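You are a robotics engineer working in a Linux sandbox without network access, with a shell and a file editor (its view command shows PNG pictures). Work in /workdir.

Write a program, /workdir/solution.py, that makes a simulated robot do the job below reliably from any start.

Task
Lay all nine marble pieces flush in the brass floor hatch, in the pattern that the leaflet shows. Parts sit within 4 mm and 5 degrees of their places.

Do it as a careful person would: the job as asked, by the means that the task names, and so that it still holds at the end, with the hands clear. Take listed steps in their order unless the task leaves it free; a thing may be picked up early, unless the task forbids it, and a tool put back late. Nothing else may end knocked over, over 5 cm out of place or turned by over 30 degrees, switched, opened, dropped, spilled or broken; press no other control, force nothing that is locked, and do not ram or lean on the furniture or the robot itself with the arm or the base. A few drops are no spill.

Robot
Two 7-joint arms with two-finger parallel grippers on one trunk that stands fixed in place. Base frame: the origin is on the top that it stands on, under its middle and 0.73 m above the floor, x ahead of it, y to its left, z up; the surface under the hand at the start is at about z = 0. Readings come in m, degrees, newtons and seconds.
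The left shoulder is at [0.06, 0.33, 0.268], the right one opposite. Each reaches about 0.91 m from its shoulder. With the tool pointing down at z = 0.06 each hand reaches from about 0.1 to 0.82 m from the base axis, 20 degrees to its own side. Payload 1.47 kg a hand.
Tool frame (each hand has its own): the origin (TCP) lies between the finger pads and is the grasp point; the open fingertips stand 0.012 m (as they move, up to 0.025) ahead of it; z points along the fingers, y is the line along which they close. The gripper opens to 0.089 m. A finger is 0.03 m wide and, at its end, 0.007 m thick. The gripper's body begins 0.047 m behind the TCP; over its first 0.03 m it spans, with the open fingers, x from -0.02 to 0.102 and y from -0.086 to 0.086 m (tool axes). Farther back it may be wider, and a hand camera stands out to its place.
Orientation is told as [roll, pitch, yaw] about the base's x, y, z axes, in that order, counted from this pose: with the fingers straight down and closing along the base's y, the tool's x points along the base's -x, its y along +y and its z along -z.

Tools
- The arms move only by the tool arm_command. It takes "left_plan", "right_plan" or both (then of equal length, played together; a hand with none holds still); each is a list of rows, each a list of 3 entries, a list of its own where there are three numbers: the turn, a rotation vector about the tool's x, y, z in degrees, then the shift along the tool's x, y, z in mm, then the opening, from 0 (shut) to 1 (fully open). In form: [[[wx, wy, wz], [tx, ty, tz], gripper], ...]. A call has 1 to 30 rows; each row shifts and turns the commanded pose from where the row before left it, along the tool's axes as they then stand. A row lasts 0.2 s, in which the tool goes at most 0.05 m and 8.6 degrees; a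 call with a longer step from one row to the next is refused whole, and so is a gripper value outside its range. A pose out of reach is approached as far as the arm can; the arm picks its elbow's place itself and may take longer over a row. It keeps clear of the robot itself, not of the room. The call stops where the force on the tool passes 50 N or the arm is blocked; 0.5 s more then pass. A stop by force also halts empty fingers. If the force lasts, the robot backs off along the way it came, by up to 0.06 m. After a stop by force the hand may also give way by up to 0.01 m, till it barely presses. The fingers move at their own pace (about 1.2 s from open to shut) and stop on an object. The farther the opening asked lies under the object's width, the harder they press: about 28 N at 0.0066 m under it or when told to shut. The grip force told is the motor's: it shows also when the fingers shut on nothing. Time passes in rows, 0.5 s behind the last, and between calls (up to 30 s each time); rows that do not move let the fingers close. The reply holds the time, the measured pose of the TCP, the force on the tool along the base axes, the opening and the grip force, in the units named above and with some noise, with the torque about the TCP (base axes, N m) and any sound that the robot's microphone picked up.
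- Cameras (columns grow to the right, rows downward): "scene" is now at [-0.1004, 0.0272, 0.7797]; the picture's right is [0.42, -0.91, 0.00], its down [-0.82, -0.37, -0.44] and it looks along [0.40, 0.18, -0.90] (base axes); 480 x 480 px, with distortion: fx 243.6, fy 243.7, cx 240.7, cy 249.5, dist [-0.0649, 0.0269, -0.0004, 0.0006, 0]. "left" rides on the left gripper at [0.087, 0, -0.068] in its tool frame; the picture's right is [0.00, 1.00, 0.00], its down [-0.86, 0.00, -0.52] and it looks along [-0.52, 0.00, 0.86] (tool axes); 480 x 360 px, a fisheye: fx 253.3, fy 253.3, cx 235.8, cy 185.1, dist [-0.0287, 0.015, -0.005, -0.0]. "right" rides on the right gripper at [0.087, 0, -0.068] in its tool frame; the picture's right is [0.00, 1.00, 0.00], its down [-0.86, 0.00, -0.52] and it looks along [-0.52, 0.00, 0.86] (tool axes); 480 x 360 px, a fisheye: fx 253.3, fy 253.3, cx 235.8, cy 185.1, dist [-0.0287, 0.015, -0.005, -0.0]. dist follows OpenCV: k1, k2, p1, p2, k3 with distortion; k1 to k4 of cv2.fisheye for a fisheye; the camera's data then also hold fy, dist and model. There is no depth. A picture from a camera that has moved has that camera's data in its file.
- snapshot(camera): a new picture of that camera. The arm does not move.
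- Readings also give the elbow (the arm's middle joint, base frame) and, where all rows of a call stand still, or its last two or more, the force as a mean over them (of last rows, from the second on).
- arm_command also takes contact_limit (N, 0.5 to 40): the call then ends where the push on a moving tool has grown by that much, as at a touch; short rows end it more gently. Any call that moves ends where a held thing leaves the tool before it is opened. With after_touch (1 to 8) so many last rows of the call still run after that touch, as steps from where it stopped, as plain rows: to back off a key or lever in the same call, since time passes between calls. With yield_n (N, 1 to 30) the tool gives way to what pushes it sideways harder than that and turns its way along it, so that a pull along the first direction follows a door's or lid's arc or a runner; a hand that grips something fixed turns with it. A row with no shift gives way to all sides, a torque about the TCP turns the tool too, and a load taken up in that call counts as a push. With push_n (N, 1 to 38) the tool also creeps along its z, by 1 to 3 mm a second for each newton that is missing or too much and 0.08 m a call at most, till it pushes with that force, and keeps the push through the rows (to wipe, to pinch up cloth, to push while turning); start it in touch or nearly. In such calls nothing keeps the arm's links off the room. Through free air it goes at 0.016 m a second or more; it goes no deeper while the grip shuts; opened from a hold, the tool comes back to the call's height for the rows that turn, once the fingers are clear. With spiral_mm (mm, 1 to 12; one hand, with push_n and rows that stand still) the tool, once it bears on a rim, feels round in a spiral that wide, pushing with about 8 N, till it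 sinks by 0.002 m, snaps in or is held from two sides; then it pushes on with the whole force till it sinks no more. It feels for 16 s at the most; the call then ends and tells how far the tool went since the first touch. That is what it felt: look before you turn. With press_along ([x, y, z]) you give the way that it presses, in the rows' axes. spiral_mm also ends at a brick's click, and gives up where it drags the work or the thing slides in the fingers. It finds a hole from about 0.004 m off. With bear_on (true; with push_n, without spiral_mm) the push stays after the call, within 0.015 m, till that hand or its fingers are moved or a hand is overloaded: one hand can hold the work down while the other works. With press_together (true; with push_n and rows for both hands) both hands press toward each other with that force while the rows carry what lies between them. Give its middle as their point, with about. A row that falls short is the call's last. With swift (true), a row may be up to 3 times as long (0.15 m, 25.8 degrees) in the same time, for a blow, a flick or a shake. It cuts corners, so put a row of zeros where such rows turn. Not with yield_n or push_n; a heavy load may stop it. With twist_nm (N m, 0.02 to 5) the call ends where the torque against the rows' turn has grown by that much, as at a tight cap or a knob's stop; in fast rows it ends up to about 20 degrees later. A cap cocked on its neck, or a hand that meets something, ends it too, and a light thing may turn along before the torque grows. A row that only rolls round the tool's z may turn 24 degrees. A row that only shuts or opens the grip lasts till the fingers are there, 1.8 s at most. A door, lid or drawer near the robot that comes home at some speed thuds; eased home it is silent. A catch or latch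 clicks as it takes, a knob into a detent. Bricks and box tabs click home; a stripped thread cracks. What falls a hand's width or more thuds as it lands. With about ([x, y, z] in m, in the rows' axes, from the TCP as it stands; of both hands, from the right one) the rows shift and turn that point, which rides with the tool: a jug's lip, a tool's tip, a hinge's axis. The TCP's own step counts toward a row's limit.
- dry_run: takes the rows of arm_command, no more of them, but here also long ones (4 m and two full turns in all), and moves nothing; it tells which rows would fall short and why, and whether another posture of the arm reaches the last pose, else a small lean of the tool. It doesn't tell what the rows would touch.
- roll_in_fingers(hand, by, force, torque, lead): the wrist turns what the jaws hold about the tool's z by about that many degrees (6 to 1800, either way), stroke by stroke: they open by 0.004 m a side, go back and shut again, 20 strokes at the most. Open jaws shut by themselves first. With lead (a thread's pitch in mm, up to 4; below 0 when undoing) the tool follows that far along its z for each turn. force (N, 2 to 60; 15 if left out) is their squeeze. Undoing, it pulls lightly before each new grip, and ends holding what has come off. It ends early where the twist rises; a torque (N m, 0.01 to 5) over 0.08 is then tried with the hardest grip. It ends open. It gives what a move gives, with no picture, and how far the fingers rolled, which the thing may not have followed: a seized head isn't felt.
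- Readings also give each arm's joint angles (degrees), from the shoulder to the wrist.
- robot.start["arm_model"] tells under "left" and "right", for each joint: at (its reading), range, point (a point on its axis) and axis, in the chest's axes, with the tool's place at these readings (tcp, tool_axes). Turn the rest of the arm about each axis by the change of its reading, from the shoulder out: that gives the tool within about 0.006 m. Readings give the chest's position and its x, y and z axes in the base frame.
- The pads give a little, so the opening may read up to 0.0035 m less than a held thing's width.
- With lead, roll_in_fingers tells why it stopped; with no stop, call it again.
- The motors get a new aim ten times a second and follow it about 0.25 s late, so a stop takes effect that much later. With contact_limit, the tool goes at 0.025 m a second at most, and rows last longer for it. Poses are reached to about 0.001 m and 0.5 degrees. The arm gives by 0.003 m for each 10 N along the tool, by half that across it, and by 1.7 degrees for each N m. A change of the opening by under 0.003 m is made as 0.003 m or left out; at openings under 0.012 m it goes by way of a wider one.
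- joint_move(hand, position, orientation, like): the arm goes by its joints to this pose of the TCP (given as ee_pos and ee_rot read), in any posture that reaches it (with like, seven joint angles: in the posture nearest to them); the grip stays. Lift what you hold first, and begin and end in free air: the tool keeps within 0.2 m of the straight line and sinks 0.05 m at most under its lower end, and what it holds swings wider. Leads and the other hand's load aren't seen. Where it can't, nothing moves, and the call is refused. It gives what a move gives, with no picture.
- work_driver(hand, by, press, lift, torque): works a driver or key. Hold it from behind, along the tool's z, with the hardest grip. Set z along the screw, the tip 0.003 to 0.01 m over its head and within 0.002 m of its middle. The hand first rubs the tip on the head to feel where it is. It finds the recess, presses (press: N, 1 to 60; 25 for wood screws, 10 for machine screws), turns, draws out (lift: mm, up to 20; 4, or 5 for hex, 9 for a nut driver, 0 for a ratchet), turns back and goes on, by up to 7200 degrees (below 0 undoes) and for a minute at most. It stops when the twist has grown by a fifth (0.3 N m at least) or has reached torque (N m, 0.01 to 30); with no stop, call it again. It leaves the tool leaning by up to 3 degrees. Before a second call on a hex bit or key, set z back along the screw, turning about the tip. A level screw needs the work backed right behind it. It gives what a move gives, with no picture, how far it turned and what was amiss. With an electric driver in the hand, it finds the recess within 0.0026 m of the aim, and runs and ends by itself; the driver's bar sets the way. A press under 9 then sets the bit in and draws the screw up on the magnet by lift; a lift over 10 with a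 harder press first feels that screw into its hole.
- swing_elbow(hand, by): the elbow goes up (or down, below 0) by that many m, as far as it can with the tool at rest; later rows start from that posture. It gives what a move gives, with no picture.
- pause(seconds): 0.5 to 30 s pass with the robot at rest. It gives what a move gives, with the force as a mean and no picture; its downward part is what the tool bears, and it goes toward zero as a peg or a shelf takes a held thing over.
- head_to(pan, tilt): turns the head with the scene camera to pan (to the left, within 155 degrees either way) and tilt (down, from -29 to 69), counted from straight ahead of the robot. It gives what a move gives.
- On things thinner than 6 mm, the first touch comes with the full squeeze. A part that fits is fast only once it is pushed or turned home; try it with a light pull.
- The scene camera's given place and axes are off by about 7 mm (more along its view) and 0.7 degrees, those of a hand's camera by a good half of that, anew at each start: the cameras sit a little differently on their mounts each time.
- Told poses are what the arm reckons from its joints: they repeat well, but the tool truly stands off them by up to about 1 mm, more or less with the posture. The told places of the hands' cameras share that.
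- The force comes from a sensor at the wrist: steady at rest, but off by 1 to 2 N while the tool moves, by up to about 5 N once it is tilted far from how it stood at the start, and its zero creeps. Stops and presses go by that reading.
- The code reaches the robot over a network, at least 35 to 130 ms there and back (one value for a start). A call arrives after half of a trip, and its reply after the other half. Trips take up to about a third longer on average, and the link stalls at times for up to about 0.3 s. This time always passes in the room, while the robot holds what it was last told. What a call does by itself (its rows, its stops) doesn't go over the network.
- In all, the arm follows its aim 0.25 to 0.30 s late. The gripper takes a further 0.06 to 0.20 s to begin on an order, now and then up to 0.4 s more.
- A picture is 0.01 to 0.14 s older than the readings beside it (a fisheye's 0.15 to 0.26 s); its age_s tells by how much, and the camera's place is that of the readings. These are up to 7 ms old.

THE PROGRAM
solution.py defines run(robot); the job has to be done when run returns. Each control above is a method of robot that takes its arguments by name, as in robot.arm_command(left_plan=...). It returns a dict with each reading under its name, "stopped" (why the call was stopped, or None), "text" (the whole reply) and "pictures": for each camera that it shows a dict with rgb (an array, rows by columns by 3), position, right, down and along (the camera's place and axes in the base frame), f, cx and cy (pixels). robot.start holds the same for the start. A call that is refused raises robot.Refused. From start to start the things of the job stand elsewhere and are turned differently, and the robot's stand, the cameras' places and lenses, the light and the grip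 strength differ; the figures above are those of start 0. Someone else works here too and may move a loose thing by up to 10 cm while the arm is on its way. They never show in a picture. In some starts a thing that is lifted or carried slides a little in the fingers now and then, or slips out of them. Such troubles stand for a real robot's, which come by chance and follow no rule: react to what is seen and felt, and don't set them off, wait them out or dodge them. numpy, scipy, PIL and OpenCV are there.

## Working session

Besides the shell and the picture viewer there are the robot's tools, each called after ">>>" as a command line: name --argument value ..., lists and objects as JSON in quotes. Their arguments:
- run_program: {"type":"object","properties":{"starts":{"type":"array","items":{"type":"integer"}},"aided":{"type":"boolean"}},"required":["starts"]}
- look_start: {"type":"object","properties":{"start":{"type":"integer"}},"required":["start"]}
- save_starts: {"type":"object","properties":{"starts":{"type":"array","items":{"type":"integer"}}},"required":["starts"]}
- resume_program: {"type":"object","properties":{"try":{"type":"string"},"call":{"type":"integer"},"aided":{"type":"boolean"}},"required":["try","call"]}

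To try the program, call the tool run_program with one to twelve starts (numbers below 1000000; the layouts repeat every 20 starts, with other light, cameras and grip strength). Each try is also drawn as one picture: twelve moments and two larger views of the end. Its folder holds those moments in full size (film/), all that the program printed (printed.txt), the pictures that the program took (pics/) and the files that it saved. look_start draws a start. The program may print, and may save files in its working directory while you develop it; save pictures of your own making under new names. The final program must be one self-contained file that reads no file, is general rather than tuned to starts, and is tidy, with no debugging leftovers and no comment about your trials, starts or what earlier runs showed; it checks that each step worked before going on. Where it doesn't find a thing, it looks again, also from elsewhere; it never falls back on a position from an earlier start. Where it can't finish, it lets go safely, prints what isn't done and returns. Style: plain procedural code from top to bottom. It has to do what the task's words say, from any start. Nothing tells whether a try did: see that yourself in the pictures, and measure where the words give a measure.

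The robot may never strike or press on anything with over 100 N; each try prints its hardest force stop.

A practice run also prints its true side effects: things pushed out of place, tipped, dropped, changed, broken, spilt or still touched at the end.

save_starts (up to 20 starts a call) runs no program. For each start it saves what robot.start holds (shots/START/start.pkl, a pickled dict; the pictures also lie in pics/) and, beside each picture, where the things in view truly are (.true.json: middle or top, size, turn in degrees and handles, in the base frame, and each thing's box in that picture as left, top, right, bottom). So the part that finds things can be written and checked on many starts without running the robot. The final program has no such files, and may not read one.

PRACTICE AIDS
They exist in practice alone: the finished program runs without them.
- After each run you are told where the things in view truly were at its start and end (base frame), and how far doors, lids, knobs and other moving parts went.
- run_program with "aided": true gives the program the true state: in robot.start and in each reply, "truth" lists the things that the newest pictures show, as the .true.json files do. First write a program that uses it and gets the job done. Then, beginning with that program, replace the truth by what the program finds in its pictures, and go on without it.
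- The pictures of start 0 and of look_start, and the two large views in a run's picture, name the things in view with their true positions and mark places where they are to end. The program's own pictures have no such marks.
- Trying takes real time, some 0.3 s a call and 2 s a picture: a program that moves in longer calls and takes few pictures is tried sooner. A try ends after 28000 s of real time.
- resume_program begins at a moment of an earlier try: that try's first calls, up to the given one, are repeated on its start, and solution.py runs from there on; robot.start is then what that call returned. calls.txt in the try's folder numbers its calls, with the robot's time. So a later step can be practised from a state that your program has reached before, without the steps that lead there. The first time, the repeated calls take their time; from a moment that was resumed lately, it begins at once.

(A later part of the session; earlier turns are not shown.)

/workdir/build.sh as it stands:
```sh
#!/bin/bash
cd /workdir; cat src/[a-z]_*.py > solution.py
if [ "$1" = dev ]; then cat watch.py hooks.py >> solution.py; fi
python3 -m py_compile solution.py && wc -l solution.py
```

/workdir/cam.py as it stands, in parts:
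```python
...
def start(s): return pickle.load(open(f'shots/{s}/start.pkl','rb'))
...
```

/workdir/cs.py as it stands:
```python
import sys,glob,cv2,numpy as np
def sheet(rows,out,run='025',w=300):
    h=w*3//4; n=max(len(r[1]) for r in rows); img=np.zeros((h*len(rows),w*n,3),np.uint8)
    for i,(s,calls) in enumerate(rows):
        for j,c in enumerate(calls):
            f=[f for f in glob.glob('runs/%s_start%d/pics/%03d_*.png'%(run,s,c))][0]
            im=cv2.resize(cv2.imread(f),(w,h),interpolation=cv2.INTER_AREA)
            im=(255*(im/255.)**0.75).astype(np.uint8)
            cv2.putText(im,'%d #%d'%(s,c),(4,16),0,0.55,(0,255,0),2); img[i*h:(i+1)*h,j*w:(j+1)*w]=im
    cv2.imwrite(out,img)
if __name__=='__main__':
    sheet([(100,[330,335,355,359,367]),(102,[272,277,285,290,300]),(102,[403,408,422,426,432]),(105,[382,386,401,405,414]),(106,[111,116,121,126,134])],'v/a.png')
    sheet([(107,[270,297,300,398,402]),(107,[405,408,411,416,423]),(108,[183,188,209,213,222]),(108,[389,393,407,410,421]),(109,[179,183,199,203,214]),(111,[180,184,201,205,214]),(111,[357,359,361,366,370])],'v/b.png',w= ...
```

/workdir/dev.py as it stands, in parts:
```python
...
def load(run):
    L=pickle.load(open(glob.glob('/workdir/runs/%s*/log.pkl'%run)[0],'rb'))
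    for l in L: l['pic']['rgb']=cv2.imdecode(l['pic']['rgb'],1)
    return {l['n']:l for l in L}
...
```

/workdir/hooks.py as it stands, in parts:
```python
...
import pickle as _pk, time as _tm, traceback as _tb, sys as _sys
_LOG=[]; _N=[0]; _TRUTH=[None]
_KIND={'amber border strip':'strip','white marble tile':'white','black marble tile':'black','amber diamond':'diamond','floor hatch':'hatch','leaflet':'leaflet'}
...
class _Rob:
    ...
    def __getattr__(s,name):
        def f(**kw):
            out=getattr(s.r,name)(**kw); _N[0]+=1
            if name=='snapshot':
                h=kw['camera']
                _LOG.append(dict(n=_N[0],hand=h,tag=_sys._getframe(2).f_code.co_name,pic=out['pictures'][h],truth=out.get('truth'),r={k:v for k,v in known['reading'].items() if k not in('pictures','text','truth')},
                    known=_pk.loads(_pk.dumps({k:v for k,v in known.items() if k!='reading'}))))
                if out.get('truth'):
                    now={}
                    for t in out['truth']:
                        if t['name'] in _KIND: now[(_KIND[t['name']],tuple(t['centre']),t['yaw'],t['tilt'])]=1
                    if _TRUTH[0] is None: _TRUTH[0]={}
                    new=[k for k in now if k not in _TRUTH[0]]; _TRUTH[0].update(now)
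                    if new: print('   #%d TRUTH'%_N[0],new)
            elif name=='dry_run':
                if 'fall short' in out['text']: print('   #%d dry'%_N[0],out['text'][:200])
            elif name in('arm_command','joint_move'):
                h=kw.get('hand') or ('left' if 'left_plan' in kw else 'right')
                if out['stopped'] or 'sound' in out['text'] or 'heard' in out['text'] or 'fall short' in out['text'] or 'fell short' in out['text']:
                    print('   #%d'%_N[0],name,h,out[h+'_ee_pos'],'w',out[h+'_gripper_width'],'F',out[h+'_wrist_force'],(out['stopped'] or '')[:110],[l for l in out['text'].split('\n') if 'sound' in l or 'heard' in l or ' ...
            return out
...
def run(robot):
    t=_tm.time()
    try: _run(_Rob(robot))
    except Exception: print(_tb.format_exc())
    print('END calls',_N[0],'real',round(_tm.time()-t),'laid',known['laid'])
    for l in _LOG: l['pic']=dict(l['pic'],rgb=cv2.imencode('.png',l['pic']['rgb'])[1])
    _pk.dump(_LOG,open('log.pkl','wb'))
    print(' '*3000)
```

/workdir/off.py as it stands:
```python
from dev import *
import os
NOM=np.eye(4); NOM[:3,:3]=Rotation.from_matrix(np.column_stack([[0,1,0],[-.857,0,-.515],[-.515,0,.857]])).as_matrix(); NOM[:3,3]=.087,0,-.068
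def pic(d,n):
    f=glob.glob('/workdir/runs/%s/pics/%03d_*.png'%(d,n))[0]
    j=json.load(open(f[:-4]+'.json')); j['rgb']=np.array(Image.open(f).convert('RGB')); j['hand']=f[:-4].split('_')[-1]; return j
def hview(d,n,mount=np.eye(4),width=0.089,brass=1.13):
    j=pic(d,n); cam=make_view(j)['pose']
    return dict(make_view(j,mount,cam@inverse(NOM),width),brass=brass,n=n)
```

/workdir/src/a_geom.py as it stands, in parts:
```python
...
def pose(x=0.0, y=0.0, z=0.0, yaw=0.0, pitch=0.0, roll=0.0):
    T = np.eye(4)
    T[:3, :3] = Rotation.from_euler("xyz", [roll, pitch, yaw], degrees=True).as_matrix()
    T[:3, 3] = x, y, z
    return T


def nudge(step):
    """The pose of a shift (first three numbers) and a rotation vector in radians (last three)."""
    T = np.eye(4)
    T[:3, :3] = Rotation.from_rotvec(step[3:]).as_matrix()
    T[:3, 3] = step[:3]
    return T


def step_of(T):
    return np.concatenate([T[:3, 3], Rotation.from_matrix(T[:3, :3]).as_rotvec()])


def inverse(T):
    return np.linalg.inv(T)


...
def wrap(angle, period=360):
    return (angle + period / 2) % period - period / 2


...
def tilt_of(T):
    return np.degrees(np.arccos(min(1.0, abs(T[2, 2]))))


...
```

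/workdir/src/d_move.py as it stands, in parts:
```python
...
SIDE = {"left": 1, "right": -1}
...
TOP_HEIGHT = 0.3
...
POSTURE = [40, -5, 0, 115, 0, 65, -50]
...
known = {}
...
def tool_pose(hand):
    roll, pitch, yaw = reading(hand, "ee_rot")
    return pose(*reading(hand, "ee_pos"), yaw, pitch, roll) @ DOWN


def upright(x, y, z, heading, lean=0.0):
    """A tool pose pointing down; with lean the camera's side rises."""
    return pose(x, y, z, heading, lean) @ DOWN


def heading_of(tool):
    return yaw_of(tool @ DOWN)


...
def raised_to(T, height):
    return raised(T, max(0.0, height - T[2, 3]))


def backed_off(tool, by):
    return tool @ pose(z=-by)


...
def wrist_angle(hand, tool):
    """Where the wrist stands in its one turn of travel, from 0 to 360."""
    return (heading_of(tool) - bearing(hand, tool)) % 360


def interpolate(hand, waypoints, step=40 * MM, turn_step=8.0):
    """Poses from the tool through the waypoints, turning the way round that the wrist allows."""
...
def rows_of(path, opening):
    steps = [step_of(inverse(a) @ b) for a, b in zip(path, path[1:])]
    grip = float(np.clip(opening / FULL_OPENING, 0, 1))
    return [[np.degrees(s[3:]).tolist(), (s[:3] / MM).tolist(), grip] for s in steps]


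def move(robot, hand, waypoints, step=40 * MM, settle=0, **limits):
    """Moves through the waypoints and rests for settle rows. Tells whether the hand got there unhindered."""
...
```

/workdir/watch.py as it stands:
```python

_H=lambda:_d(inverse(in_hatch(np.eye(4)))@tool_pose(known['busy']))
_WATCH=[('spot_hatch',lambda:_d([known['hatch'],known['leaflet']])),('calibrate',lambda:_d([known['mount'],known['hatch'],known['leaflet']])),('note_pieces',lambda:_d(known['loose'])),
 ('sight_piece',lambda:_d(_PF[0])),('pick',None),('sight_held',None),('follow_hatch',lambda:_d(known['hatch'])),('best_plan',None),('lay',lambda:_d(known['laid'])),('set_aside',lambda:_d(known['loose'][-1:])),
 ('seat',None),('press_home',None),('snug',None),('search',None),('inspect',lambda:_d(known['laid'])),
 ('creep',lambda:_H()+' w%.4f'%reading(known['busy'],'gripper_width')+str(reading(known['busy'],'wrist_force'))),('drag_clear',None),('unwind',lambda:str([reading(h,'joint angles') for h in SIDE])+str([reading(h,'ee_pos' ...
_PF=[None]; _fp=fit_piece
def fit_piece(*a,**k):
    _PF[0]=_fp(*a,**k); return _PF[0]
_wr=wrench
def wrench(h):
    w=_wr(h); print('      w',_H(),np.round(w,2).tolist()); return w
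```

>>> resume_program --try "runs/034_start210" --call 436

```text
start 210: the program crashed; ended at 693 s after 2 calls; force stops 0; side effects: none; picture: runs/035_start210/film.png
truly, at the start (base frame, m): floor hatch middle [0.359, 0.173, 0.011], turned 90.0 degrees; amber border strip middle [0.222, 0.428, 0.016], turned 69.0 degrees; white marble tile middle [0.291, 0.028, 0.016], turned -150.0 degrees; amber border strip middle [0.281, 0.393, 0.016], turned 87.0 degrees; black marble tile middle [0.405, -0.114, 0.016], turned 105.0 degrees; amber border strip middle [0.361, 0.386, 0.016], turned -97.0 degrees; white marble tile middle [0.394, 0.002, 0.016], turned 71.0 degrees; amber border strip middle [0.417, 0.473, 0.016], turned 88.0 degrees; black marble tile middle [0.108, -0.171, 0.008], turned 126.0 degrees; amber diamond middle [0.305, -0.055, 0.016], turned -90.0 degrees; blue parts board middle [0.305, -0.055, 0.004], turned -90.0 degrees; leaflet middle [0.578, 0.232, 0.133], turned -86.0 degrees; blue parts board middle [0.309, 0.391, 0.004], turned -93.0 degrees
truly, at the end (base frame, m): floor hatch middle [0.359, 0.173, 0.011], turned 90.0 degrees; amber border strip middle [0.359, 0.111, 0.014], turned 0.0 degrees; white marble tile middle [0.386, 0.148, 0.014], turned -90.0 degrees; amber border strip middle [0.296, 0.173, 0.014], turned -90.0 degrees; black marble tile middle [0.405, -0.114, 0.016], turned 105.0 degrees; amber border strip middle [0.422, 0.174, 0.014], turned 90.0 degrees; white marble tile middle [0.333, 0.199, 0.014], turned 90.0 degrees; amber border strip middle [0.359, 0.237, 0.014], turned -180.0 degrees; black marble tile middle [0.108, -0.171, 0.008], turned 126.0 degrees; amber diamond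 middle [0.305, -0.055, 0.016], turned -90.0 degrees; blue parts board middle [0.309, 0.391, 0.004], turned -93.0 degrees; leaflet middle [0.578, 0.232, 0.133], turned -86.0 degrees; blue parts board middle [0.305, -0.055, 0.004], turned -90.0 degrees
start L [0.3746, 0.2005, 0.058] [0.2, -0.3, -179.7] [151.4, -34.2, -114.0, 127.2, 135.7, -46.9, -112.9] [0.243, 0.375, 0.498]
    R [0.2204, -0.579, 0.3005] [0.0, 0.0, -90.1] [-51.6, -36.3, -4.2, 137.0, -2.5, 79.3, -144.4]
     None ['left hand would fall short: row 10, 11, 12, 13, 14, 15, 16, 17, 18 (row 10: joint 1 at its end (1 is at the shoulder); short by 0.044 m and 0.0 degrees; another posture of the arm reaches the last pose)']
arm_command L [0.3732, 0.1991, 0.3012] [0.3, -0.1, -179.8] [128.2, -24.5, -83.5, 103.8, 155.6, -80.0, -129.9] [0.173, 0.3891, 0.5367]
    R [0.2204, -0.579, 0.3005] [0.0, 0.0, -90.1] [-51.6, -36.3, -4.2, 137.0, -2.5, 79.3, -144.4]
     None []
arm_command L [0.3125, 0.2571, 0.2979] [-0.1, 0.0, 106.1] [120.2, -55.5, -53.7, 124.6, 138.1, -94.6, -175.4] [0.2091, 0.502, 0.4601]
    R [0.2204, -0.579, 0.3005] [0.0, 0.0, -90.1] [-51.6, -36.3, -4.2, 137.0, -2.5, 79.3, -144.4]
     None ['left hand out of reach, approached as far as the arm can: row 11 (row 11: joint 6, 7 at its end (1 is at the shoulder); short by 0.008 m and 7.0 degrees)']
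parked False
Traceback (most recent call last):
  File "solution.py", line 1714, in run
    raise RuntimeError('probe')
RuntimeError: probe
```

```bash
cd /workdir && python3 - <<'E'
s=open('hooks.py').read()
s=s.replace("""            elif name in('arm_command','joint_move'):
                h=kw.get('hand') or ('left' if 'left_plan' in kw else 'right')
""","""            elif name in('arm_command','joint_move','swing_elbow'):
                h=kw.get('hand') or ('left' if 'left_plan' in kw else 'right')
                _J.append((_N[0],h,name,list(out[h+'_ee_pos']),list(out[h+'_ee_rot']),list(out[h+'_joint angles']),list(out[h+'_elbow']),_sys._getframe(2).f_code.co_name))
""")
s=s.replace("_LOG=[]; _N=[0]","_J=[]; _LOG=[]; _N=[0]")
s=s.replace("    _pk.dump(_LOG,open('log.pkl','wb'))","    _pk.dump(_LOG,open('log.pkl','wb')); _pk.dump(_J,open('joints.pkl','wb'))")
open('hooks.py','w').write(s)
E
./build.sh dev; python3 - <<'E'
import pickle
d=pickle.load(open('/workdir/shots/10/start.pkl','rb'))
for j in d['arm_model']['left']['joints'] if 'joints' in d['arm_model']['left'] else [d['arm_model']['left']]: print(j)
E
```

```text
1768 solution.py
{'at': [38.63, -16.89, -15.01, 126.49, -4.6, 69.82, -154.19], 'range': [[-175.0, 175.0], [-116.0, 118.0], [-175.0, 175.0], [-3.0, 181.0], [-175.0, 175.0], [-95.0, 178.0], [-175.0, 175.0]], 'point': [[0.06, 0.33, 0.0], [0.06, 0.33, 0.0], [-0.0065, 0.3831, 0.2804], [0.0399, 0.3635, 0.2951], [0.356, 0.2174, 0.25], [0.356, 0.2174, 0.25], [0.4246, 0.1842, 0.1531]], 'axis': [[0.0, 0.0, -1.0], [0.6243, 0.7812, 0.0], [0.2269, -0.1813, -0.9569], [0.4094, 0.9092, -0.0752], [-0.8454, 0.4091, 0.3435], [0.4356, 0.9001, 0.0001], [-0.0014, 0.0006, 1.0]], 'slides': [False, False, False, False, False, False, False], 'tcp': [0.4248, 0.1841, 0.0033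], 'tool_axes': [[-1.0, 0.0003, -0.0014], [0.0003, 1.0, -0.0006], [0.0014, -0.0006, -1.0]]}
```

>>> run_program --starts '[210]' --aided true

```text
start 210: the program ran to its end; ended at 602 s after 377 calls; force stops 0; side effects: none; picture: runs/036_start210/film.png
truly, at the start (base frame, m): floor hatch middle [0.359, 0.173, 0.011], turned 90.0 degrees; amber border strip middle [0.222, 0.428, 0.016], turned 69.0 degrees; white marble tile middle [0.291, 0.028, 0.016], turned -150.0 degrees; amber border strip middle [0.281, 0.393, 0.016], turned 87.0 degrees; black marble tile middle [0.405, -0.114, 0.016], turned 105.0 degrees; amber border strip middle [0.361, 0.386, 0.016], turned -97.0 degrees; white marble tile middle [0.394, 0.002, 0.016], turned 71.0 degrees; amber border strip middle [0.417, 0.473, 0.016], turned 88.0 degrees; black marble tile middle [0.108, -0.171, 0.008], turned 126.0 degrees; amber diamond middle [0.305, -0.055, 0.016], turned -90.0 degrees; blue parts board middle [0.305, -0.055, 0.004], turned -90.0 degrees; leaflet middle [0.578, 0.232, 0.133], turned -86.0 degrees; blue parts board middle [0.309, 0.391, 0.004], turned -93.0 degrees
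truly, at the end (base frame, m): floor hatch middle [0.359, 0.173, 0.011], turned 90.0 degrees; amber border strip middle [0.36, 0.11, 0.014], turned 0.0 degrees; white marble tile middle [0.333, 0.2, 0.014], turned 90.0 degrees; amber border strip middle [0.296, 0.173, 0.014], turned -90.0 degrees; black marble tile middle [0.334, 0.147, 0.014], turned -180.0 degrees; amber border strip middle [0.422, 0.174, 0.014], turned 90.0 degrees; white marble tile middle [0.386, 0.147, 0.014], turned -90.0 degrees; amber border strip middle [0.359, 0.237, 0.014], turned -180.0 degrees; black marble tile middle [0.384, 0.198, 0.014], turned 0.0 degrees; amber diamond middle [0.359, 0.174, 0.014], turned -135.0 degrees; yellow napkin middle [0.287, 0.792, 0.023], its own corners [[0.274, 0.802, 0.007], [0.323, 0.727, 0.005], [0.292, 0.756, 0.046], [0.3, 0.844, 0.005]], 15% lying open; blue parts board middle [0.309, 0.391, 0.004], turned -93.0 degrees; white linen tub middle [0.3, 0.795, 0.015], turned -90.0 degrees
```

```bash
cd /workdir && python3 - <<'E'
from cs import sheet
sheet([(210,[262,275,307,311,319]),(210,[323,326,329,332,336]),(210,[345,349,353,356,359]),(210,[362,367,372,385,389]),(210,[398,401,441,445,457])],'v/a.png',run='034',w=300)
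E
python3 - <<'E'
import sys; sys.path.insert(0,'/workdir')
from off import *
import glob,os
calls=[l.split() for l in open('/workdir/runs/034_start210/calls.txt')]
snaps=[c for c in calls if c[3]=='snapshot']
fs=[f for f in sorted(glob.glob('/workdir/runs/034_start210/pics/*.png')) if not os.path.basename(f).startswith('000')]
print(len(snaps),len(fs))
for c,f in list(zip(snaps,fs))[40:]:
    n=int(os.path.basename(f)[:3]); v=hview('034_start210',n); T=v['tool']
    print('call',c[0],c[1],os.path.basename(f),np.round(T[:3,3],3),'head %.0f tilt %.0f'%(heading_of(T),tilt_of(T)))
E
```

```text
79 79
call 226 355.3 262_left.png [0.21  0.172 0.14 ] head -150 tilt 0
call 228 357.9 264_left.png [0.21  0.173 0.1  ] head 149 tilt 0
call 230 359.8 267_left.png [0.21  0.173 0.07 ] head 179 tilt 0
call 236 374.7 273_left.png [0.376 0.159 0.072] head 0 tilt 1
call 238 377.3 275_left.png [0.383 0.149 0.054] head -0 tilt 1
call 267 422.6 307_right.png [0.394 0.002 0.148] head 11 tilt 0
call 269 425.2 309_right.png [0.393 0.001 0.107] head -49 tilt 0
call 271 427.1 311_right.png [0.393 0.003 0.078] head -19 tilt 0
call 279 443.2 319_right.png [0.346 0.188 0.169] head -135 tilt 0
call 282 446.7 323_right.png [0.346 0.188 0.17 ] head -45 tilt 0
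call 285 455.2 326_right.png [0.344 0.05  0.145] head 136 tilt 20
call 288 462.0 329_right.png [0.372 0.017 0.142] head -52 tilt 30
call 291 468.9 332_right.png [0.366 0.086 0.157] head 120 tilt 0
call 294 475.2 336_right.png [0.369 0.05  0.152] head -59 tilt 15
call 303 494.9 345_left.png [0.369 0.07  0.152] head -59 tilt 0
call 305 497.6 347_left.png [0.368 0.071 0.114] head -121 tilt 0
call 307 499.5 349_left.png [0.369 0.071 0.083] head -90 tilt 0
call 310 505.2 353_left.png [0.369 0.072 0.17 ] head 135 tilt 0
call 313 508.6 356_left.png [0.369 0.072 0.17 ] head 45 tilt 0
call 316 515.1 359_left.png [0.371 0.018 0.14 ] head -56 tilt 30
call 319 522.0 362_left.png [0.367 0.049 0.152] head 120 tilt 15
call 323 529.9 367_left.png [ 0.366 -0.011  0.124] head -53 tilt 45
call 326 540.6 370_left.png [0.367 0.015 0.097] head -135 tilt 44
call 328 543.5 372_left.png [0.37  0.039 0.072] head -90 tilt 45
call 340 569.9 385_left.png [0.211 0.173 0.154] head 120 tilt 1
call 342 572.5 387_left.png [0.212 0.189 0.104] head 61 tilt 0
call 344 574.3 389_left.png [0.211 0.19  0.07 ] head 91 tilt 0
call 353 588.2 398_left.png [0.346 0.187 0.071] head 90 tilt 0
call 355 590.8 401_left.png [0.337 0.197 0.055] head 90 tilt 0
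call 394 637.1 441_left.png [0.209 0.172 0.141] head -150 tilt 0
call 396 639.8 443_left.png [0.21  0.173 0.101] head 150 tilt 0
call 398 641.7 445_left.png [0.209 0.172 0.069] head -180 tilt 0
call 407 656.0 455_left.png [0.345 0.188 0.072] head 180 tilt 0
call 409 658.6 457_left.png [0.337 0.197 0.055] head -180 tilt 0
call 445 701.2 494_right.png [ 0.403 -0.114  0.148] head -135 tilt 0
call 447 703.9 496_right.png [ 0.404 -0.112  0.108] head 165 tilt 0
call 449 705.9 498_right.png [ 0.402 -0.112  0.077] head -165 tilt 0
call 455 718.3 504_right.png [0.343 0.156 0.072] head -90 tilt 0
call 457 720.9 506_right.png [0.333 0.149 0.056] head -90 tilt 0
```

View /workdir/v/a.png

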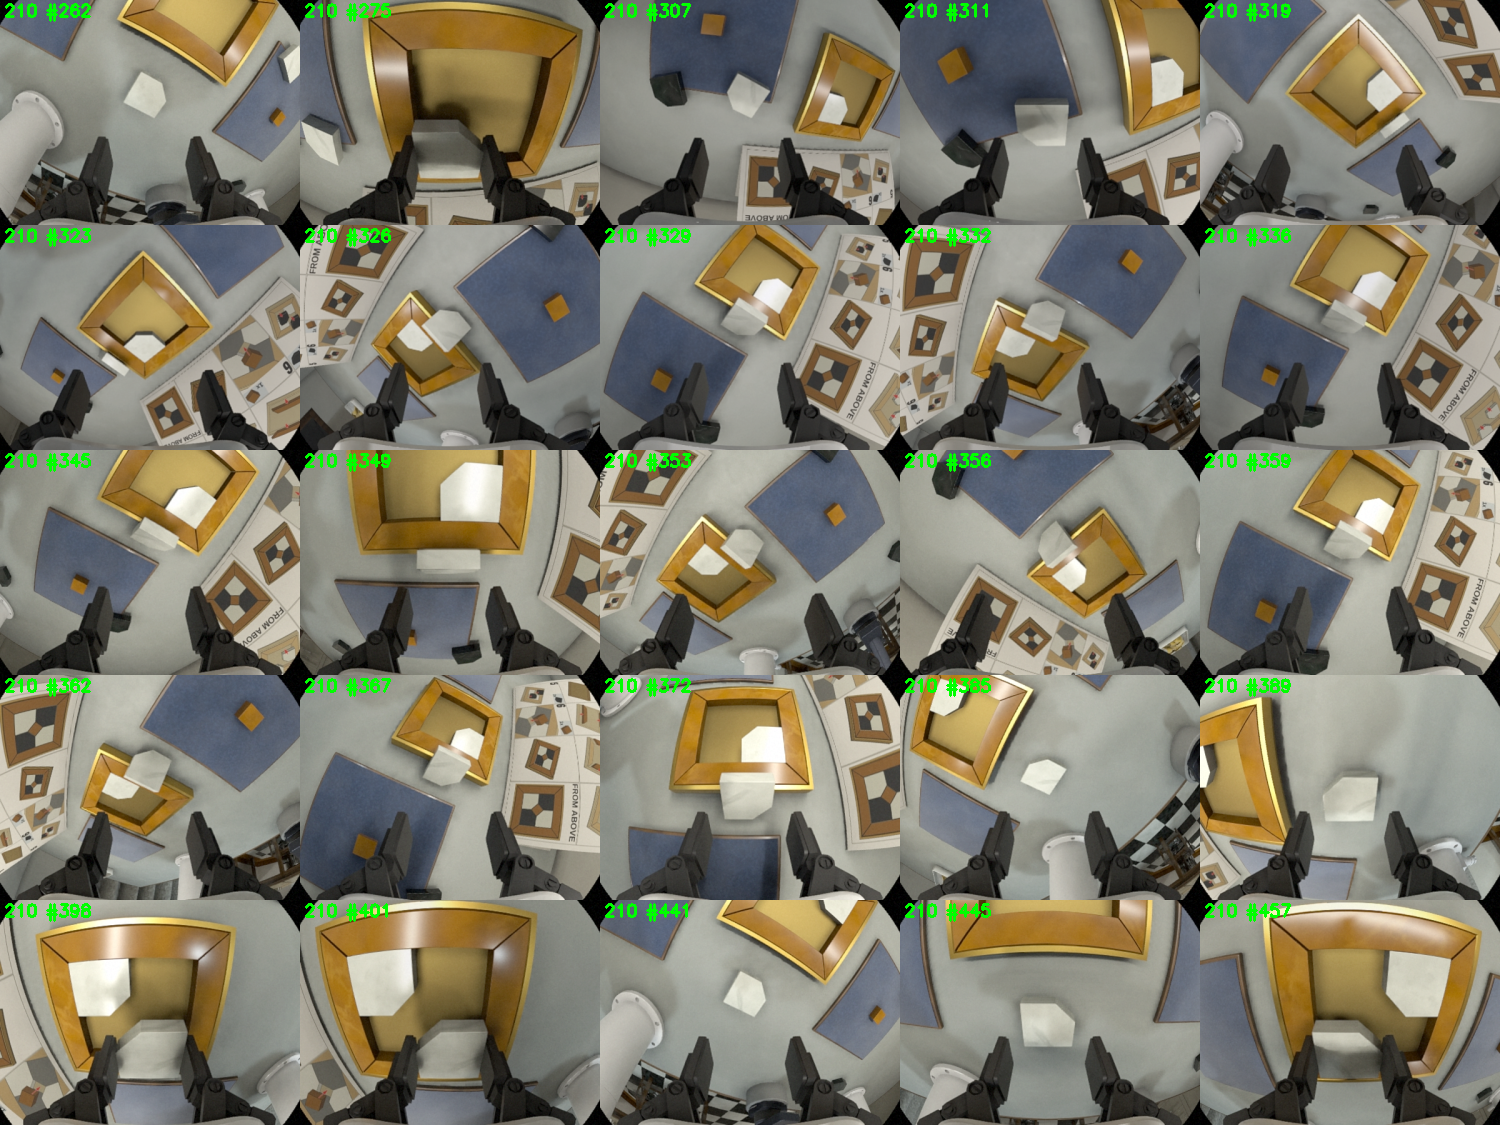

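```bash
cd /workdir && cat > solution.py <<'E'
def run(robot):
    r = robot.start
    print('L', r['left_ee_pos'], r['left_ee_rot'], r['left_joint angles'], r['left_elbow'])
    raise SystemExit(1)
E
sed -n '296,366p' runs/034_start210/calls.txt | awk '{printf "%s:%s:%s ",$1,$2,substr($4,1,5)}'
```

```text
296:480.2:arm_c 297:482.8:arm_c 298:484.6:swing 299:487.2:arm_c 300:488.5:swing 301:488.6:dry_r 302:494.9:arm_c 303:494.9:snaps 304:497.5:arm_c 305:497.6:snaps 306:499.4:arm_c 307:499.5:snaps 308:500.3:dry_r 309:505.2:arm_c 310:505.2:snaps 311:505.3:dry_r 312:508.6:arm_c 313:508.6:snaps 314:510.9:dry_r 315:515.1:arm_c 316:515.1:snaps 317:515.5:dry_r 318:521.9:arm_c 319:522.0:snaps 320:522.4:dry_r 321:529.0:arm_c 322:529.8:arm_c 323:529.9:snaps 324:537.1:arm_c 325:540.5:arm_c 326:540.6:snaps 327:543.4:arm_c 328:543.5:snaps 329:549.7:arm_c 330:551.1:arm_c 331:552.3:arm_c 332:553.3:dry_r 333:555.5:arm_c 334:560.0:arm_c 335:561.4:arm_c 336:562.4:arm_c 337:563.4:arm_c 338:563.6:dry_r 339:569.8:arm_c 340:569.9:snaps 341:572.4:arm_c 342:572.5:snaps 343:574.2:arm_c 344:574.3:snaps 345:580.8:arm_c 346:582.2:arm_c 347:583.4:arm_c 348:583.5:dry_r 349:585.3:arm_c 350:586.2:swing 351:586.3:dry_r 352:588.1:arm_c 353:588.2:snaps 354:590.7:arm_c 355:590.8:snaps 356:591.9:dry_r 357:593.5:arm_c 358:594.4:swing 359:594.5:dry_r 360:596.5:arm_c 361:602.5:arm_c 362:603.8:arm_c 363:604.8:arm_c 364:605.9:arm_c 365:605.9:dry_r 366:607.8:arm_c 
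```

>>> resume_program --try "runs/034_start210" --call 327

```text
start 210: the program crashed; ended at 543 s after 0 calls; force stops 0; side effects: none; picture: runs/037_start210/film.png
truly, at the start (base frame, m): floor hatch middle [0.359, 0.173, 0.011], turned 90.0 degrees; amber border strip middle [0.222, 0.428, 0.016], turned 69.0 degrees; white marble tile middle [0.291, 0.028, 0.016], turned -150.0 degrees; amber border strip middle [0.281, 0.393, 0.016], turned 87.0 degrees; black marble tile middle [0.405, -0.114, 0.016], turned 105.0 degrees; amber border strip middle [0.361, 0.386, 0.016], turned -97.0 degrees; white marble tile middle [0.394, 0.002, 0.016], turned 71.0 degrees; amber border strip middle [0.417, 0.473, 0.016], turned 88.0 degrees; black marble tile middle [0.108, -0.171, 0.008], turned 126.0 degrees; amber diamond middle [0.305, -0.055, 0.016], turned -90.0 degrees; blue parts board middle [0.305, -0.055, 0.004], turned -90.0 degrees; leaflet middle [0.578, 0.232, 0.133], turned -86.0 degrees; blue parts board middle [0.309, 0.391, 0.004], turned -93.0 degrees
truly, at the end (base frame, m): floor hatch middle [0.359, 0.173, 0.011], turned 90.0 degrees; amber border strip middle [0.359, 0.111, 0.014], turned 0.0 degrees; white marble tile middle [0.386, 0.148, 0.014], turned -90.0 degrees; amber border strip middle [0.296, 0.173, 0.014], turned -90.0 degrees; black marble tile middle [0.405, -0.114, 0.016], turned 105.0 degrees; amber border strip middle [0.422, 0.174, 0.014], turned 90.0 degrees; white marble tile middle [0.367, 0.084, 0.024], turned 90.0 degrees; amber border strip middle [0.359, 0.237, 0.014], turned -180.0 degrees; black marble tile middle [0.108, -0.171, 0.008], turned 126.0 degrees; amber diamond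 middle [0.305, -0.055, 0.016], turned -90.0 degrees; blue parts board middle [0.305, -0.055, 0.004], turned -90.0 degrees; leaflet middle [0.578, 0.232, 0.133], turned -86.0 degrees; blue parts board middle [0.309, 0.391, 0.004], turned -93.0 degrees
L [0.369, 0.0397, 0.0726] [0.2, 45.0, -89.7] [60.2, 68.3, -9.6, 56.1, 163.9, -93.6, -31.7] [0.213, 0.082, 0.328]
```

>>> resume_program --try "runs/034_start210" --call 343

```text
start 210: the program crashed; ended at 574 s after 0 calls; force stops 0; side effects: none; picture: runs/038_start210/film.png
truly, at the start (base frame, m): floor hatch middle [0.359, 0.173, 0.011], turned 90.0 degrees; amber border strip middle [0.222, 0.428, 0.016], turned 69.0 degrees; white marble tile middle [0.291, 0.028, 0.016], turned -150.0 degrees; amber border strip middle [0.281, 0.393, 0.016], turned 87.0 degrees; black marble tile middle [0.405, -0.114, 0.016], turned 105.0 degrees; amber border strip middle [0.361, 0.386, 0.016], turned -97.0 degrees; white marble tile middle [0.394, 0.002, 0.016], turned 71.0 degrees; amber border strip middle [0.417, 0.473, 0.016], turned 88.0 degrees; black marble tile middle [0.108, -0.171, 0.008], turned 126.0 degrees; amber diamond middle [0.305, -0.055, 0.016], turned -90.0 degrees; blue parts board middle [0.305, -0.055, 0.004], turned -90.0 degrees; leaflet middle [0.578, 0.232, 0.133], turned -86.0 degrees; blue parts board middle [0.309, 0.391, 0.004], turned -93.0 degrees
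truly, at the end (base frame, m): floor hatch middle [0.359, 0.173, 0.011], turned 90.0 degrees; amber border strip middle [0.359, 0.111, 0.014], turned 0.0 degrees; white marble tile middle [0.386, 0.148, 0.014], turned -90.0 degrees; amber border strip middle [0.296, 0.173, 0.014], turned -90.0 degrees; black marble tile middle [0.405, -0.114, 0.016], turned 105.0 degrees; amber border strip middle [0.422, 0.174, 0.014], turned 90.0 degrees; white marble tile middle [0.21, 0.189, 0.008], turned 91.0 degrees; amber border strip middle [0.359, 0.237, 0.014], turned -180.0 degrees; black marble tile middle [0.108, -0.171, 0.008], turned 126.0 degrees; amber diamond middle [0.305, -0.055, 0.016], turned -90.0 degrees; blue parts board middle [0.309, 0.391, 0.004], turned -93.0 degrees; blue parts board middle [0.305, -0.055, 0.004], turned -90.0 degrees; leaflet middle [0.578, 0.232, 0.133], turned -86.0 degrees
L [0.2101, 0.1891, 0.0725] [0.1, 0.1, 91.4] [142.4, -57.9, -74.6, 160.7, 115.4, -64.6, -146.8] [0.282, 0.437, 0.435]
```

```bash
cd /workdir && cat > probe210.py <<'E'

def _show(tag, r):
    print(tag, r['left_ee_pos'], r['left_ee_rot'], np.round(r['left_joint angles']).astype(int).tolist(), r.get('stopped'), [l[:200] for l in r['text'].split('\n') if 'short' in l])
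def run(robot):
    known.update(reading=robot.start, busy="left", opening={hand: 0.06 for hand in SIDE})
    _show('start', robot.start)
    goal = upright(0.369, 0.0397, 0.0726, -89.7, 45) @ pose(z=-0.07) @ pose(yaw=-30)
    print(heading_of(goal), goal[:3, 3], wrist_angle('left', goal))
    path = interpolate('left', [raised_to(goal, 0.11), goal])
    for i in range(0, len(path) - 1, 2):
        r = robot.arm_command(left_plan=rows_of(path[i:i + 3], 0.06))
        _show(i, r)
    raise SystemExit(1)
E
cat src/[a-z]_*.py probe210.py > solution.py
```

```text
(no output)
```

>>> resume_program --try "runs/034_start210" --call 319

```text
start 210: the program crashed; ended at 537 s after 15 calls; force stops 0; side effects: none; picture: runs/039_start210/film.png
truly, at the start (base frame, m): floor hatch middle [0.359, 0.173, 0.011], turned 90.0 degrees; amber border strip middle [0.222, 0.428, 0.016], turned 69.0 degrees; white marble tile middle [0.291, 0.028, 0.016], turned -150.0 degrees; amber border strip middle [0.281, 0.393, 0.016], turned 87.0 degrees; black marble tile middle [0.405, -0.114, 0.016], turned 105.0 degrees; amber border strip middle [0.361, 0.386, 0.016], turned -97.0 degrees; white marble tile middle [0.394, 0.002, 0.016], turned 71.0 degrees; amber border strip middle [0.417, 0.473, 0.016], turned 88.0 degrees; black marble tile middle [0.108, -0.171, 0.008], turned 126.0 degrees; amber diamond middle [0.305, -0.055, 0.016], turned -90.0 degrees; blue parts board middle [0.305, -0.055, 0.004], turned -90.0 degrees; leaflet middle [0.578, 0.232, 0.133], turned -86.0 degrees; blue parts board middle [0.309, 0.391, 0.004], turned -93.0 degrees
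truly, at the end (base frame, m): floor hatch middle [0.359, 0.173, 0.011], turned 90.0 degrees; amber border strip middle [0.359, 0.111, 0.014], turned 0.0 degrees; white marble tile middle [0.386, 0.148, 0.014], turned -90.0 degrees; amber border strip middle [0.296, 0.173, 0.014], turned -90.0 degrees; black marble tile middle [0.405, -0.114, 0.016], turned 105.0 degrees; amber border strip middle [0.422, 0.174, 0.014], turned 90.0 degrees; white marble tile middle [0.367, 0.084, 0.024], turned 90.0 degrees; amber border strip middle [0.359, 0.237, 0.014], turned -180.0 degrees; black marble tile middle [0.108, -0.171, 0.008], turned 126.0 degrees; amber diamond middle [0.305, -0.055, 0.016], turned -90.0 degrees; blue parts board middle [0.305, -0.055, 0.004], turned -90.0 degrees; leaflet middle [0.578, 0.232, 0.133], turned -86.0 degrees; blue parts board middle [0.309, 0.391, 0.004], turned -93.0 degrees
start [0.3663, 0.048, 0.1521] [-8.0, -12.9, 120.3] [-1, 5, 50, 124, -16, 64, -3] None []
-50.46847951640777 [ 0.36925917 -0.0097968   0.12209747] 357.22526036215527
0 [0.3662, 0.0445, 0.1498] [-5.4, -9.4, 107.6] [-3, 1, 50, 129, -12, 57, -19] None []
2 [0.3666, 0.0404, 0.1477] [-3.0, -6.2, 94.7] [-3, -1, 49, 132, -6, 52, -35] None []
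4 [0.3669, 0.0365, 0.1456] [-0.9, -2.3, 82.4] [-3, -2, 47, 133, -1, 49, -53] None []
6 [0.3676, 0.0319, 0.1439] [1.4, 1.0, 70.0] [-2, -1, 46, 132, 3, 49, -69] None []
8 [0.367, 0.0285, 0.1421] [3.5, 4.7, 57.6] [-3, 1, 45, 130, 5, 51, -84] None []
10 [0.3678, 0.0239, 0.1393] [5.7, 8.3, 45.6] [-3, 6, 45, 127, 5, 55, -96] None []
12 [0.3681, 0.0205, 0.1377] [7.8, 11.8, 33.9] [-7, 12, 50, 122, 0, 61, -104] None []
14 [0.3684, 0.0164, 0.1353] [9.8, 15.5, 21.9] [-5, 19, 50, 116, -4, 67, -112] None []
16 [0.3688, 0.0121, 0.1332] [12.2, 18.8, 10.2] [-1, 26, 49, 109, -10, 75, -119] None []
18 [0.3685, 0.0082, 0.1312] [14.5, 22.4, -1.0] [3, 32, 49, 102, -16, 83, -126] None []
20 [0.3691, 0.004, 0.1292] [16.9, 25.6, -12.6] [8, 37, 49, 96, -21, 91, -133] None []
22 [0.369, 0.0005, 0.1277] [19.4, 29.1, -23.8] [14, 41, 48, 90, -27, 98, -140] None []
24 [0.3697, -0.0037, 0.1247] [21.9, 32.9, -34.6] [19, 44, 48, 86, -33, 104, -148] None []
26 [0.3691, -0.008, 0.1237] [24.9, 36.2, -45.4] [24, 46, 47, 85, -40, 108, -155] None []
28 [0.369, -0.0101, 0.122] [26.4, 37.6, -50.7] [26, 46, 47, 86, -43, 108, -159] None []
```

```bash
cd /workdir && cat > probe210.py <<'E'

def _show(tag, r):
    print(tag, r['left_ee_pos'], r['left_ee_rot'], np.round(r['left_joint angles']).astype(int).tolist(), r['time_s'], r.get('stopped'), [l[:200] for l in r['text'].split('\n') if 'short' in l])
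def run(robot):
    known.update(reading=robot.start, busy="left", opening={hand: 0.06 for hand in SIDE})
    _show('start', robot.start)
    goal = upright(0.366, 0.0397, 0.0726, -89.7, 45) @ pose(z=-0.07) @ pose(yaw=-27)
    start = tool_pose('left'); turn = wrap(heading_of(goal) - heading_of(start)) + 360
    lean = step_of(inverse(pose(yaw=turn) @ start) @ goal) * [0, 0, 0, 1, 1, 1]
    path = []
    for share in np.linspace(0, 1, 31):
        T = pose(yaw=turn * share) @ start @ nudge(lean * share)
        T[:3, 3] = start[:3, 3] + share * (goal[:3, 3] - start[:3, 3]); path.append(T)
    for i in range(0, len(path) - 1, 3):
        r = known['reading'] = robot.arm_command(left_plan=rows_of(path[i:i + 4], 0.06))
        _show(i, r)
    T = tool_pose('left')
    move(robot, 'left', [upright(T[0, 3], T[1, 3], TOP_HEIGHT, heading_of(T))]); _show('up', known['reading'])
    for pos in ([0.4, 0.04, 0.3], [0.3, 0.1, 0.3], [0.3, 0.27, 0.3]):
        try:
            r = robot.joint_move(hand='left', position=pos, orientation=[0, 0, 90], like=POSTURE); _show('jm', r); print(r['text'][:300])
            break
        except robot.Refused as e: print('refused', pos, e)
    raise SystemExit(1)
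E
cat src/[a-z]_*.py probe210.py > solution.py
```

```text
(no output)
```

>>> resume_program --try "runs/034_start210" --call 319

```text
start 210: the program crashed; ended at 541 s after 12 calls; force stops 0; side effects: none; picture: runs/040_start210/film.png
truly, at the start (base frame, m): floor hatch middle [0.359, 0.173, 0.011], turned 90.0 degrees; amber border strip middle [0.222, 0.428, 0.016], turned 69.0 degrees; white marble tile middle [0.291, 0.028, 0.016], turned -150.0 degrees; amber border strip middle [0.281, 0.393, 0.016], turned 87.0 degrees; black marble tile middle [0.405, -0.114, 0.016], turned 105.0 degrees; amber border strip middle [0.361, 0.386, 0.016], turned -97.0 degrees; white marble tile middle [0.394, 0.002, 0.016], turned 71.0 degrees; amber border strip middle [0.417, 0.473, 0.016], turned 88.0 degrees; black marble tile middle [0.108, -0.171, 0.008], turned 126.0 degrees; amber diamond middle [0.305, -0.055, 0.016], turned -90.0 degrees; blue parts board middle [0.305, -0.055, 0.004], turned -90.0 degrees; leaflet middle [0.578, 0.232, 0.133], turned -86.0 degrees; blue parts board middle [0.309, 0.391, 0.004], turned -93.0 degrees
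truly, at the end (base frame, m): floor hatch middle [0.359, 0.173, 0.011], turned 90.0 degrees; amber border strip middle [0.359, 0.111, 0.014], turned 0.0 degrees; white marble tile middle [0.386, 0.148, 0.014], turned -90.0 degrees; amber border strip middle [0.296, 0.173, 0.014], turned -90.0 degrees; black marble tile middle [0.405, -0.114, 0.016], turned 105.0 degrees; amber border strip middle [0.422, 0.174, 0.014], turned 90.0 degrees; white marble tile middle [0.367, 0.084, 0.024], turned 90.0 degrees; amber border strip middle [0.359, 0.237, 0.014], turned -180.0 degrees; black marble tile middle [0.108, -0.171, 0.008], turned 126.0 degrees; amber diamond middle [0.305, -0.055, 0.016], turned -90.0 degrees; blue parts board middle [0.305, -0.055, 0.004], turned -90.0 degrees; leaflet middle [0.578, 0.232, 0.133], turned -86.0 degrees
start [0.3664, 0.0481, 0.1521] [-8.0, -12.9, 120.3] [-1, 5, 50, 124, -16, 64, -3] 522.0 None []
0 [0.367, 0.0425, 0.1487] [-4.3, -7.8, 137.3] [-2, 4, 48, 127, -8, 59, 7] 523.2 None []
3 [0.366, 0.0366, 0.1461] [-1.4, -2.8, 155.0] [-3, 0, 47, 131, 0, 52, 19] 524.5 None []
6 [0.3656, 0.031, 0.1426] [1.3, 2.2, 172.6] [-3, -4, 47, 136, 4, 44, 34] 525.7 None []
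9 [0.3662, 0.0246, 0.1397] [4.6, 7.8, -169.2] [-7, -8, 54, 140, 4, 36, 54] 527.0 None []
12 [0.3662, 0.0197, 0.1368] [7.6, 12.7, -150.6] [-13, -10, 62, 142, -4, 32, 82] 528.2 None []
15 [0.3665, 0.0137, 0.1344] [10.3, 18.1, -132.3] [-27, -8, 79, 139, -19, 37, 113] 529.4 None []
18 [0.3666, 0.0076, 0.1315] [13.5, 23.5, -113.1] [-46, -20, 101, 132, -10, 45, 127] 530.6 None []
21 [0.3663, 0.0017, 0.1276] [16.9, 28.6, -94.1] [-55, -33, 110, 121, 0, 58, 136] 531.8 None []
24 [0.3659, -0.0042, 0.1248] [20.2, 34.0, -74.2] [-66, -44, 116, 106, 7, 75, 146] 533.1 None []
27 [0.3662, -0.0101, 0.1219] [23.9, 39.1, -54.6] [-78, -54, 120, 89, 13, 94, 155] 534.3 None []
up [0.3652, -0.0104, 0.2997] [0.1, -0.2, -54.5] [-36, -22, 73, 109, 21, 78, 157] 536.1 None []
jm [0.3999, 0.0399, 0.2999] [0.1, 0.2, 90.1] [37, -6, 4, 112, 1, 74, -50] 540.9 None []
time_s: 540.9
left_ee_pos: [0.3999, 0.0399, 0.2999]
left_ee_rot: [0.1, 0.2, 90.1]
left_wrist_force: [0.0, -0.1, 0.7]
left_wrist_torque: [0.01, 0.03, 0.0]
left_gripper_width: 0.0605
left_grip_force: 0.0
left_joint angles: [36.7, -6.4, 3.5, 112.1, 0.6, 74.1, -49.9]
left_elbow: [0.0741, 0.3161, 0.5648]
```

```bash
cd /workdir && cat > probe210.py <<'E'

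def _show(tag, r):
    print(tag, r['left_ee_pos'], r['left_ee_rot'], np.round(r['left_joint angles']).astype(int).tolist(), r['time_s'], r.get('stopped'), [l[:200] for l in r['text'].split('\n') if 'short' in l])
def run(robot):
    known.update(reading=robot.start, busy="left", opening={hand: 0.06 for hand in SIDE})
    _show('start', robot.start)
    tool = upright(0.366, 0.0397, 0.0726, -89.7, 45) @ pose(z=0.04)
    move(robot, 'left', [backed_off(tool, 0.11) @ pose(yaw=-30)]); _show('v0', known['reading'])
    path = interpolate('left', [backed_off(tool, 0.07) @ pose(yaw=30)]); print(len(path))
    for i in range(0, len(path) - 1, 5):
        r = known['reading'] = robot.arm_command(left_plan=rows_of(path[i:i + 6], 0.06))
        _show(i, r)
    raise SystemExit(1)
E
cat src/[a-z]_*.py probe210.py > solution.py
```

```text
(no output)
```

>>> resume_program --try "runs/034_start210" --call 323

```text
start 210: the program crashed; ended at 547 s after 10 calls; force stops 0; side effects: none; picture: runs/041_start210/film.png
truly, at the start (base frame, m): floor hatch middle [0.359, 0.173, 0.011], turned 90.0 degrees; amber border strip middle [0.222, 0.428, 0.016], turned 69.0 degrees; white marble tile middle [0.291, 0.028, 0.016], turned -150.0 degrees; amber border strip middle [0.281, 0.393, 0.016], turned 87.0 degrees; black marble tile middle [0.405, -0.114, 0.016], turned 105.0 degrees; amber border strip middle [0.361, 0.386, 0.016], turned -97.0 degrees; white marble tile middle [0.394, 0.002, 0.016], turned 71.0 degrees; amber border strip middle [0.417, 0.473, 0.016], turned 88.0 degrees; black marble tile middle [0.108, -0.171, 0.008], turned 126.0 degrees; amber diamond middle [0.305, -0.055, 0.016], turned -90.0 degrees; blue parts board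 middle [0.305, -0.055, 0.004], turned -90.0 degrees; leaflet middle [0.578, 0.232, 0.133], turned -86.0 degrees; blue parts board middle [0.309, 0.391, 0.004], turned -93.0 degrees
truly, at the end (base frame, m): floor hatch middle [0.359, 0.173, 0.011], turned 90.0 degrees; amber border strip middle [0.359, 0.111, 0.014], turned 0.0 degrees; white marble tile middle [0.386, 0.148, 0.014], turned -90.0 degrees; amber border strip middle [0.296, 0.173, 0.014], turned -90.0 degrees; black marble tile middle [0.405, -0.114, 0.016], turned 105.0 degrees; amber border strip middle [0.422, 0.174, 0.014], turned 90.0 degrees; white marble tile middle [0.367, 0.084, 0.024], turned 90.0 degrees; amber border strip middle [0.359, 0.237, 0.014], turned -180.0 degrees; black marble tile middle [0.108, -0.171, 0.008], turned 126.0 degrees; amber diamond middle [0.305, -0.055, 0.016], turned -90.0 degrees; blue parts board middle [0.305, -0.055, 0.004], turned -90.0 degrees; leaflet middle [0.578, 0.232, 0.133], turned -86.0 degrees; blue parts board middle [0.309, 0.391, 0.004], turned -93.0 degrees
start [0.3652, -0.0107, 0.1241] [26.5, 37.8, -52.7] [26, 46, 48, 87, -44, 108, -160] 529.9 None []
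v0 [0.3665, -0.0102, 0.122] [26.5, 37.8, -50.7] [26, 46, 47, 86, -43, 108, -159] 530.7 None []
43
0 [0.3659, -0.007, 0.1188] [20.4, 37.7, -16.9] [18, 49, 44, 79, -22, 106, -138] 532.3 None []
5 [0.3664, -0.0032, 0.1153] [13.8, 37.8, 16.5] [2, 40, 45, 96, -2, 86, -121] 533.9 None []
10 [0.3665, 0.0004, 0.1124] [7.2, 37.6, 49.8] [-14, 23, 49, 122, 23, 57, -114] 535.5 None []
15 [0.3662, 0.004, 0.1088] [1.2, 37.9, 83.3] [-21, 3, 58, 143, 65, 34, -116] 537.2 None []
20 [0.3659, 0.0078, 0.1052] [-4.7, 37.9, 117.2] [-4, 4, 55, 139, 142, 0, -153] 538.9 None []
25 [0.3661, 0.0103, 0.1015] [-11.3, 37.9, 150.3] [125, 32, -66, 128, 166, -15, -124] 542.4 None []
30 [0.3656, 0.0136, 0.0977] [-17.3, 37.7, -175.8] [101, 47, -44, 100, 166, -50, -94] 544.0 None []
35 [0.3651, 0.0167, 0.0943] [-24.0, 37.7, -142.2] [73, 63, -24, 64, 169, -86, -74] 545.6 None []
40 [0.3648, 0.0193, 0.0936] [-25.7, 37.6, -132.4] [67, 69, -22, 52, 173, -95, -70] 546.6 None ['left hand out of reach, approached as far as the arm can: row 2 (row 2: joint 5, 6 at its end (1 is at the shoulder); short by 0.002 m and 4.0 degrees)']
```

```bash
cd /workdir && rm -rf src_bak34 && cp -r src src_bak34 && cat sub.py && cat > probe210.py <<'E'

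def _show(tag, r):
    print(tag, r['left_ee_pos'], r['left_ee_rot'], np.round(r['left_joint angles']).astype(int).tolist(), r['time_s'], r.get('stopped'), [l[:200] for l in r['text'].split('\n') if 'short' in l])
def run(robot):
    known.update(reading=robot.start, busy="left", opening={hand: 0.06 for hand in SIDE})
    _show('start', robot.start)
    move(robot, 'left', [raised_to(tool_pose('left'), TOP_HEIGHT)]); _show('up', known['reading'])
    here = list(known['reading']['left_ee_pos'])
    for pos, head in (([0.4, 0.04, 0.3], 90), (here, 90), (here, 180), ([0.3, 0.1, 0.3], 90), ([0.3, 0.27, 0.3], 90)):
        try:
            r = robot.joint_move(hand='left', position=pos, orientation=[0, 0, head], like=POSTURE); _show('jm', r); print(r['text'][-400:])
            break
        except robot.Refused as e: print('refused', pos, e)
    raise SystemExit(1)
E
cat src/[a-z]_*.py probe210.py > solution.py
```

```text
def sub(f,a,b):
    f='/workdir/src/'+f; s=open(f).read(); assert s.count(a)==1,(f,a[:60],s.count(a)); open(f,'w').write(s.replace(a,b))
def between(f,a,z,b):
    f='/workdir/src/'+f; s=open(f).read(); i=s.index(a); j=s.index(z,i) if z else len(s); open(f,'w').write(s[:i]+b+s[j:])
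```

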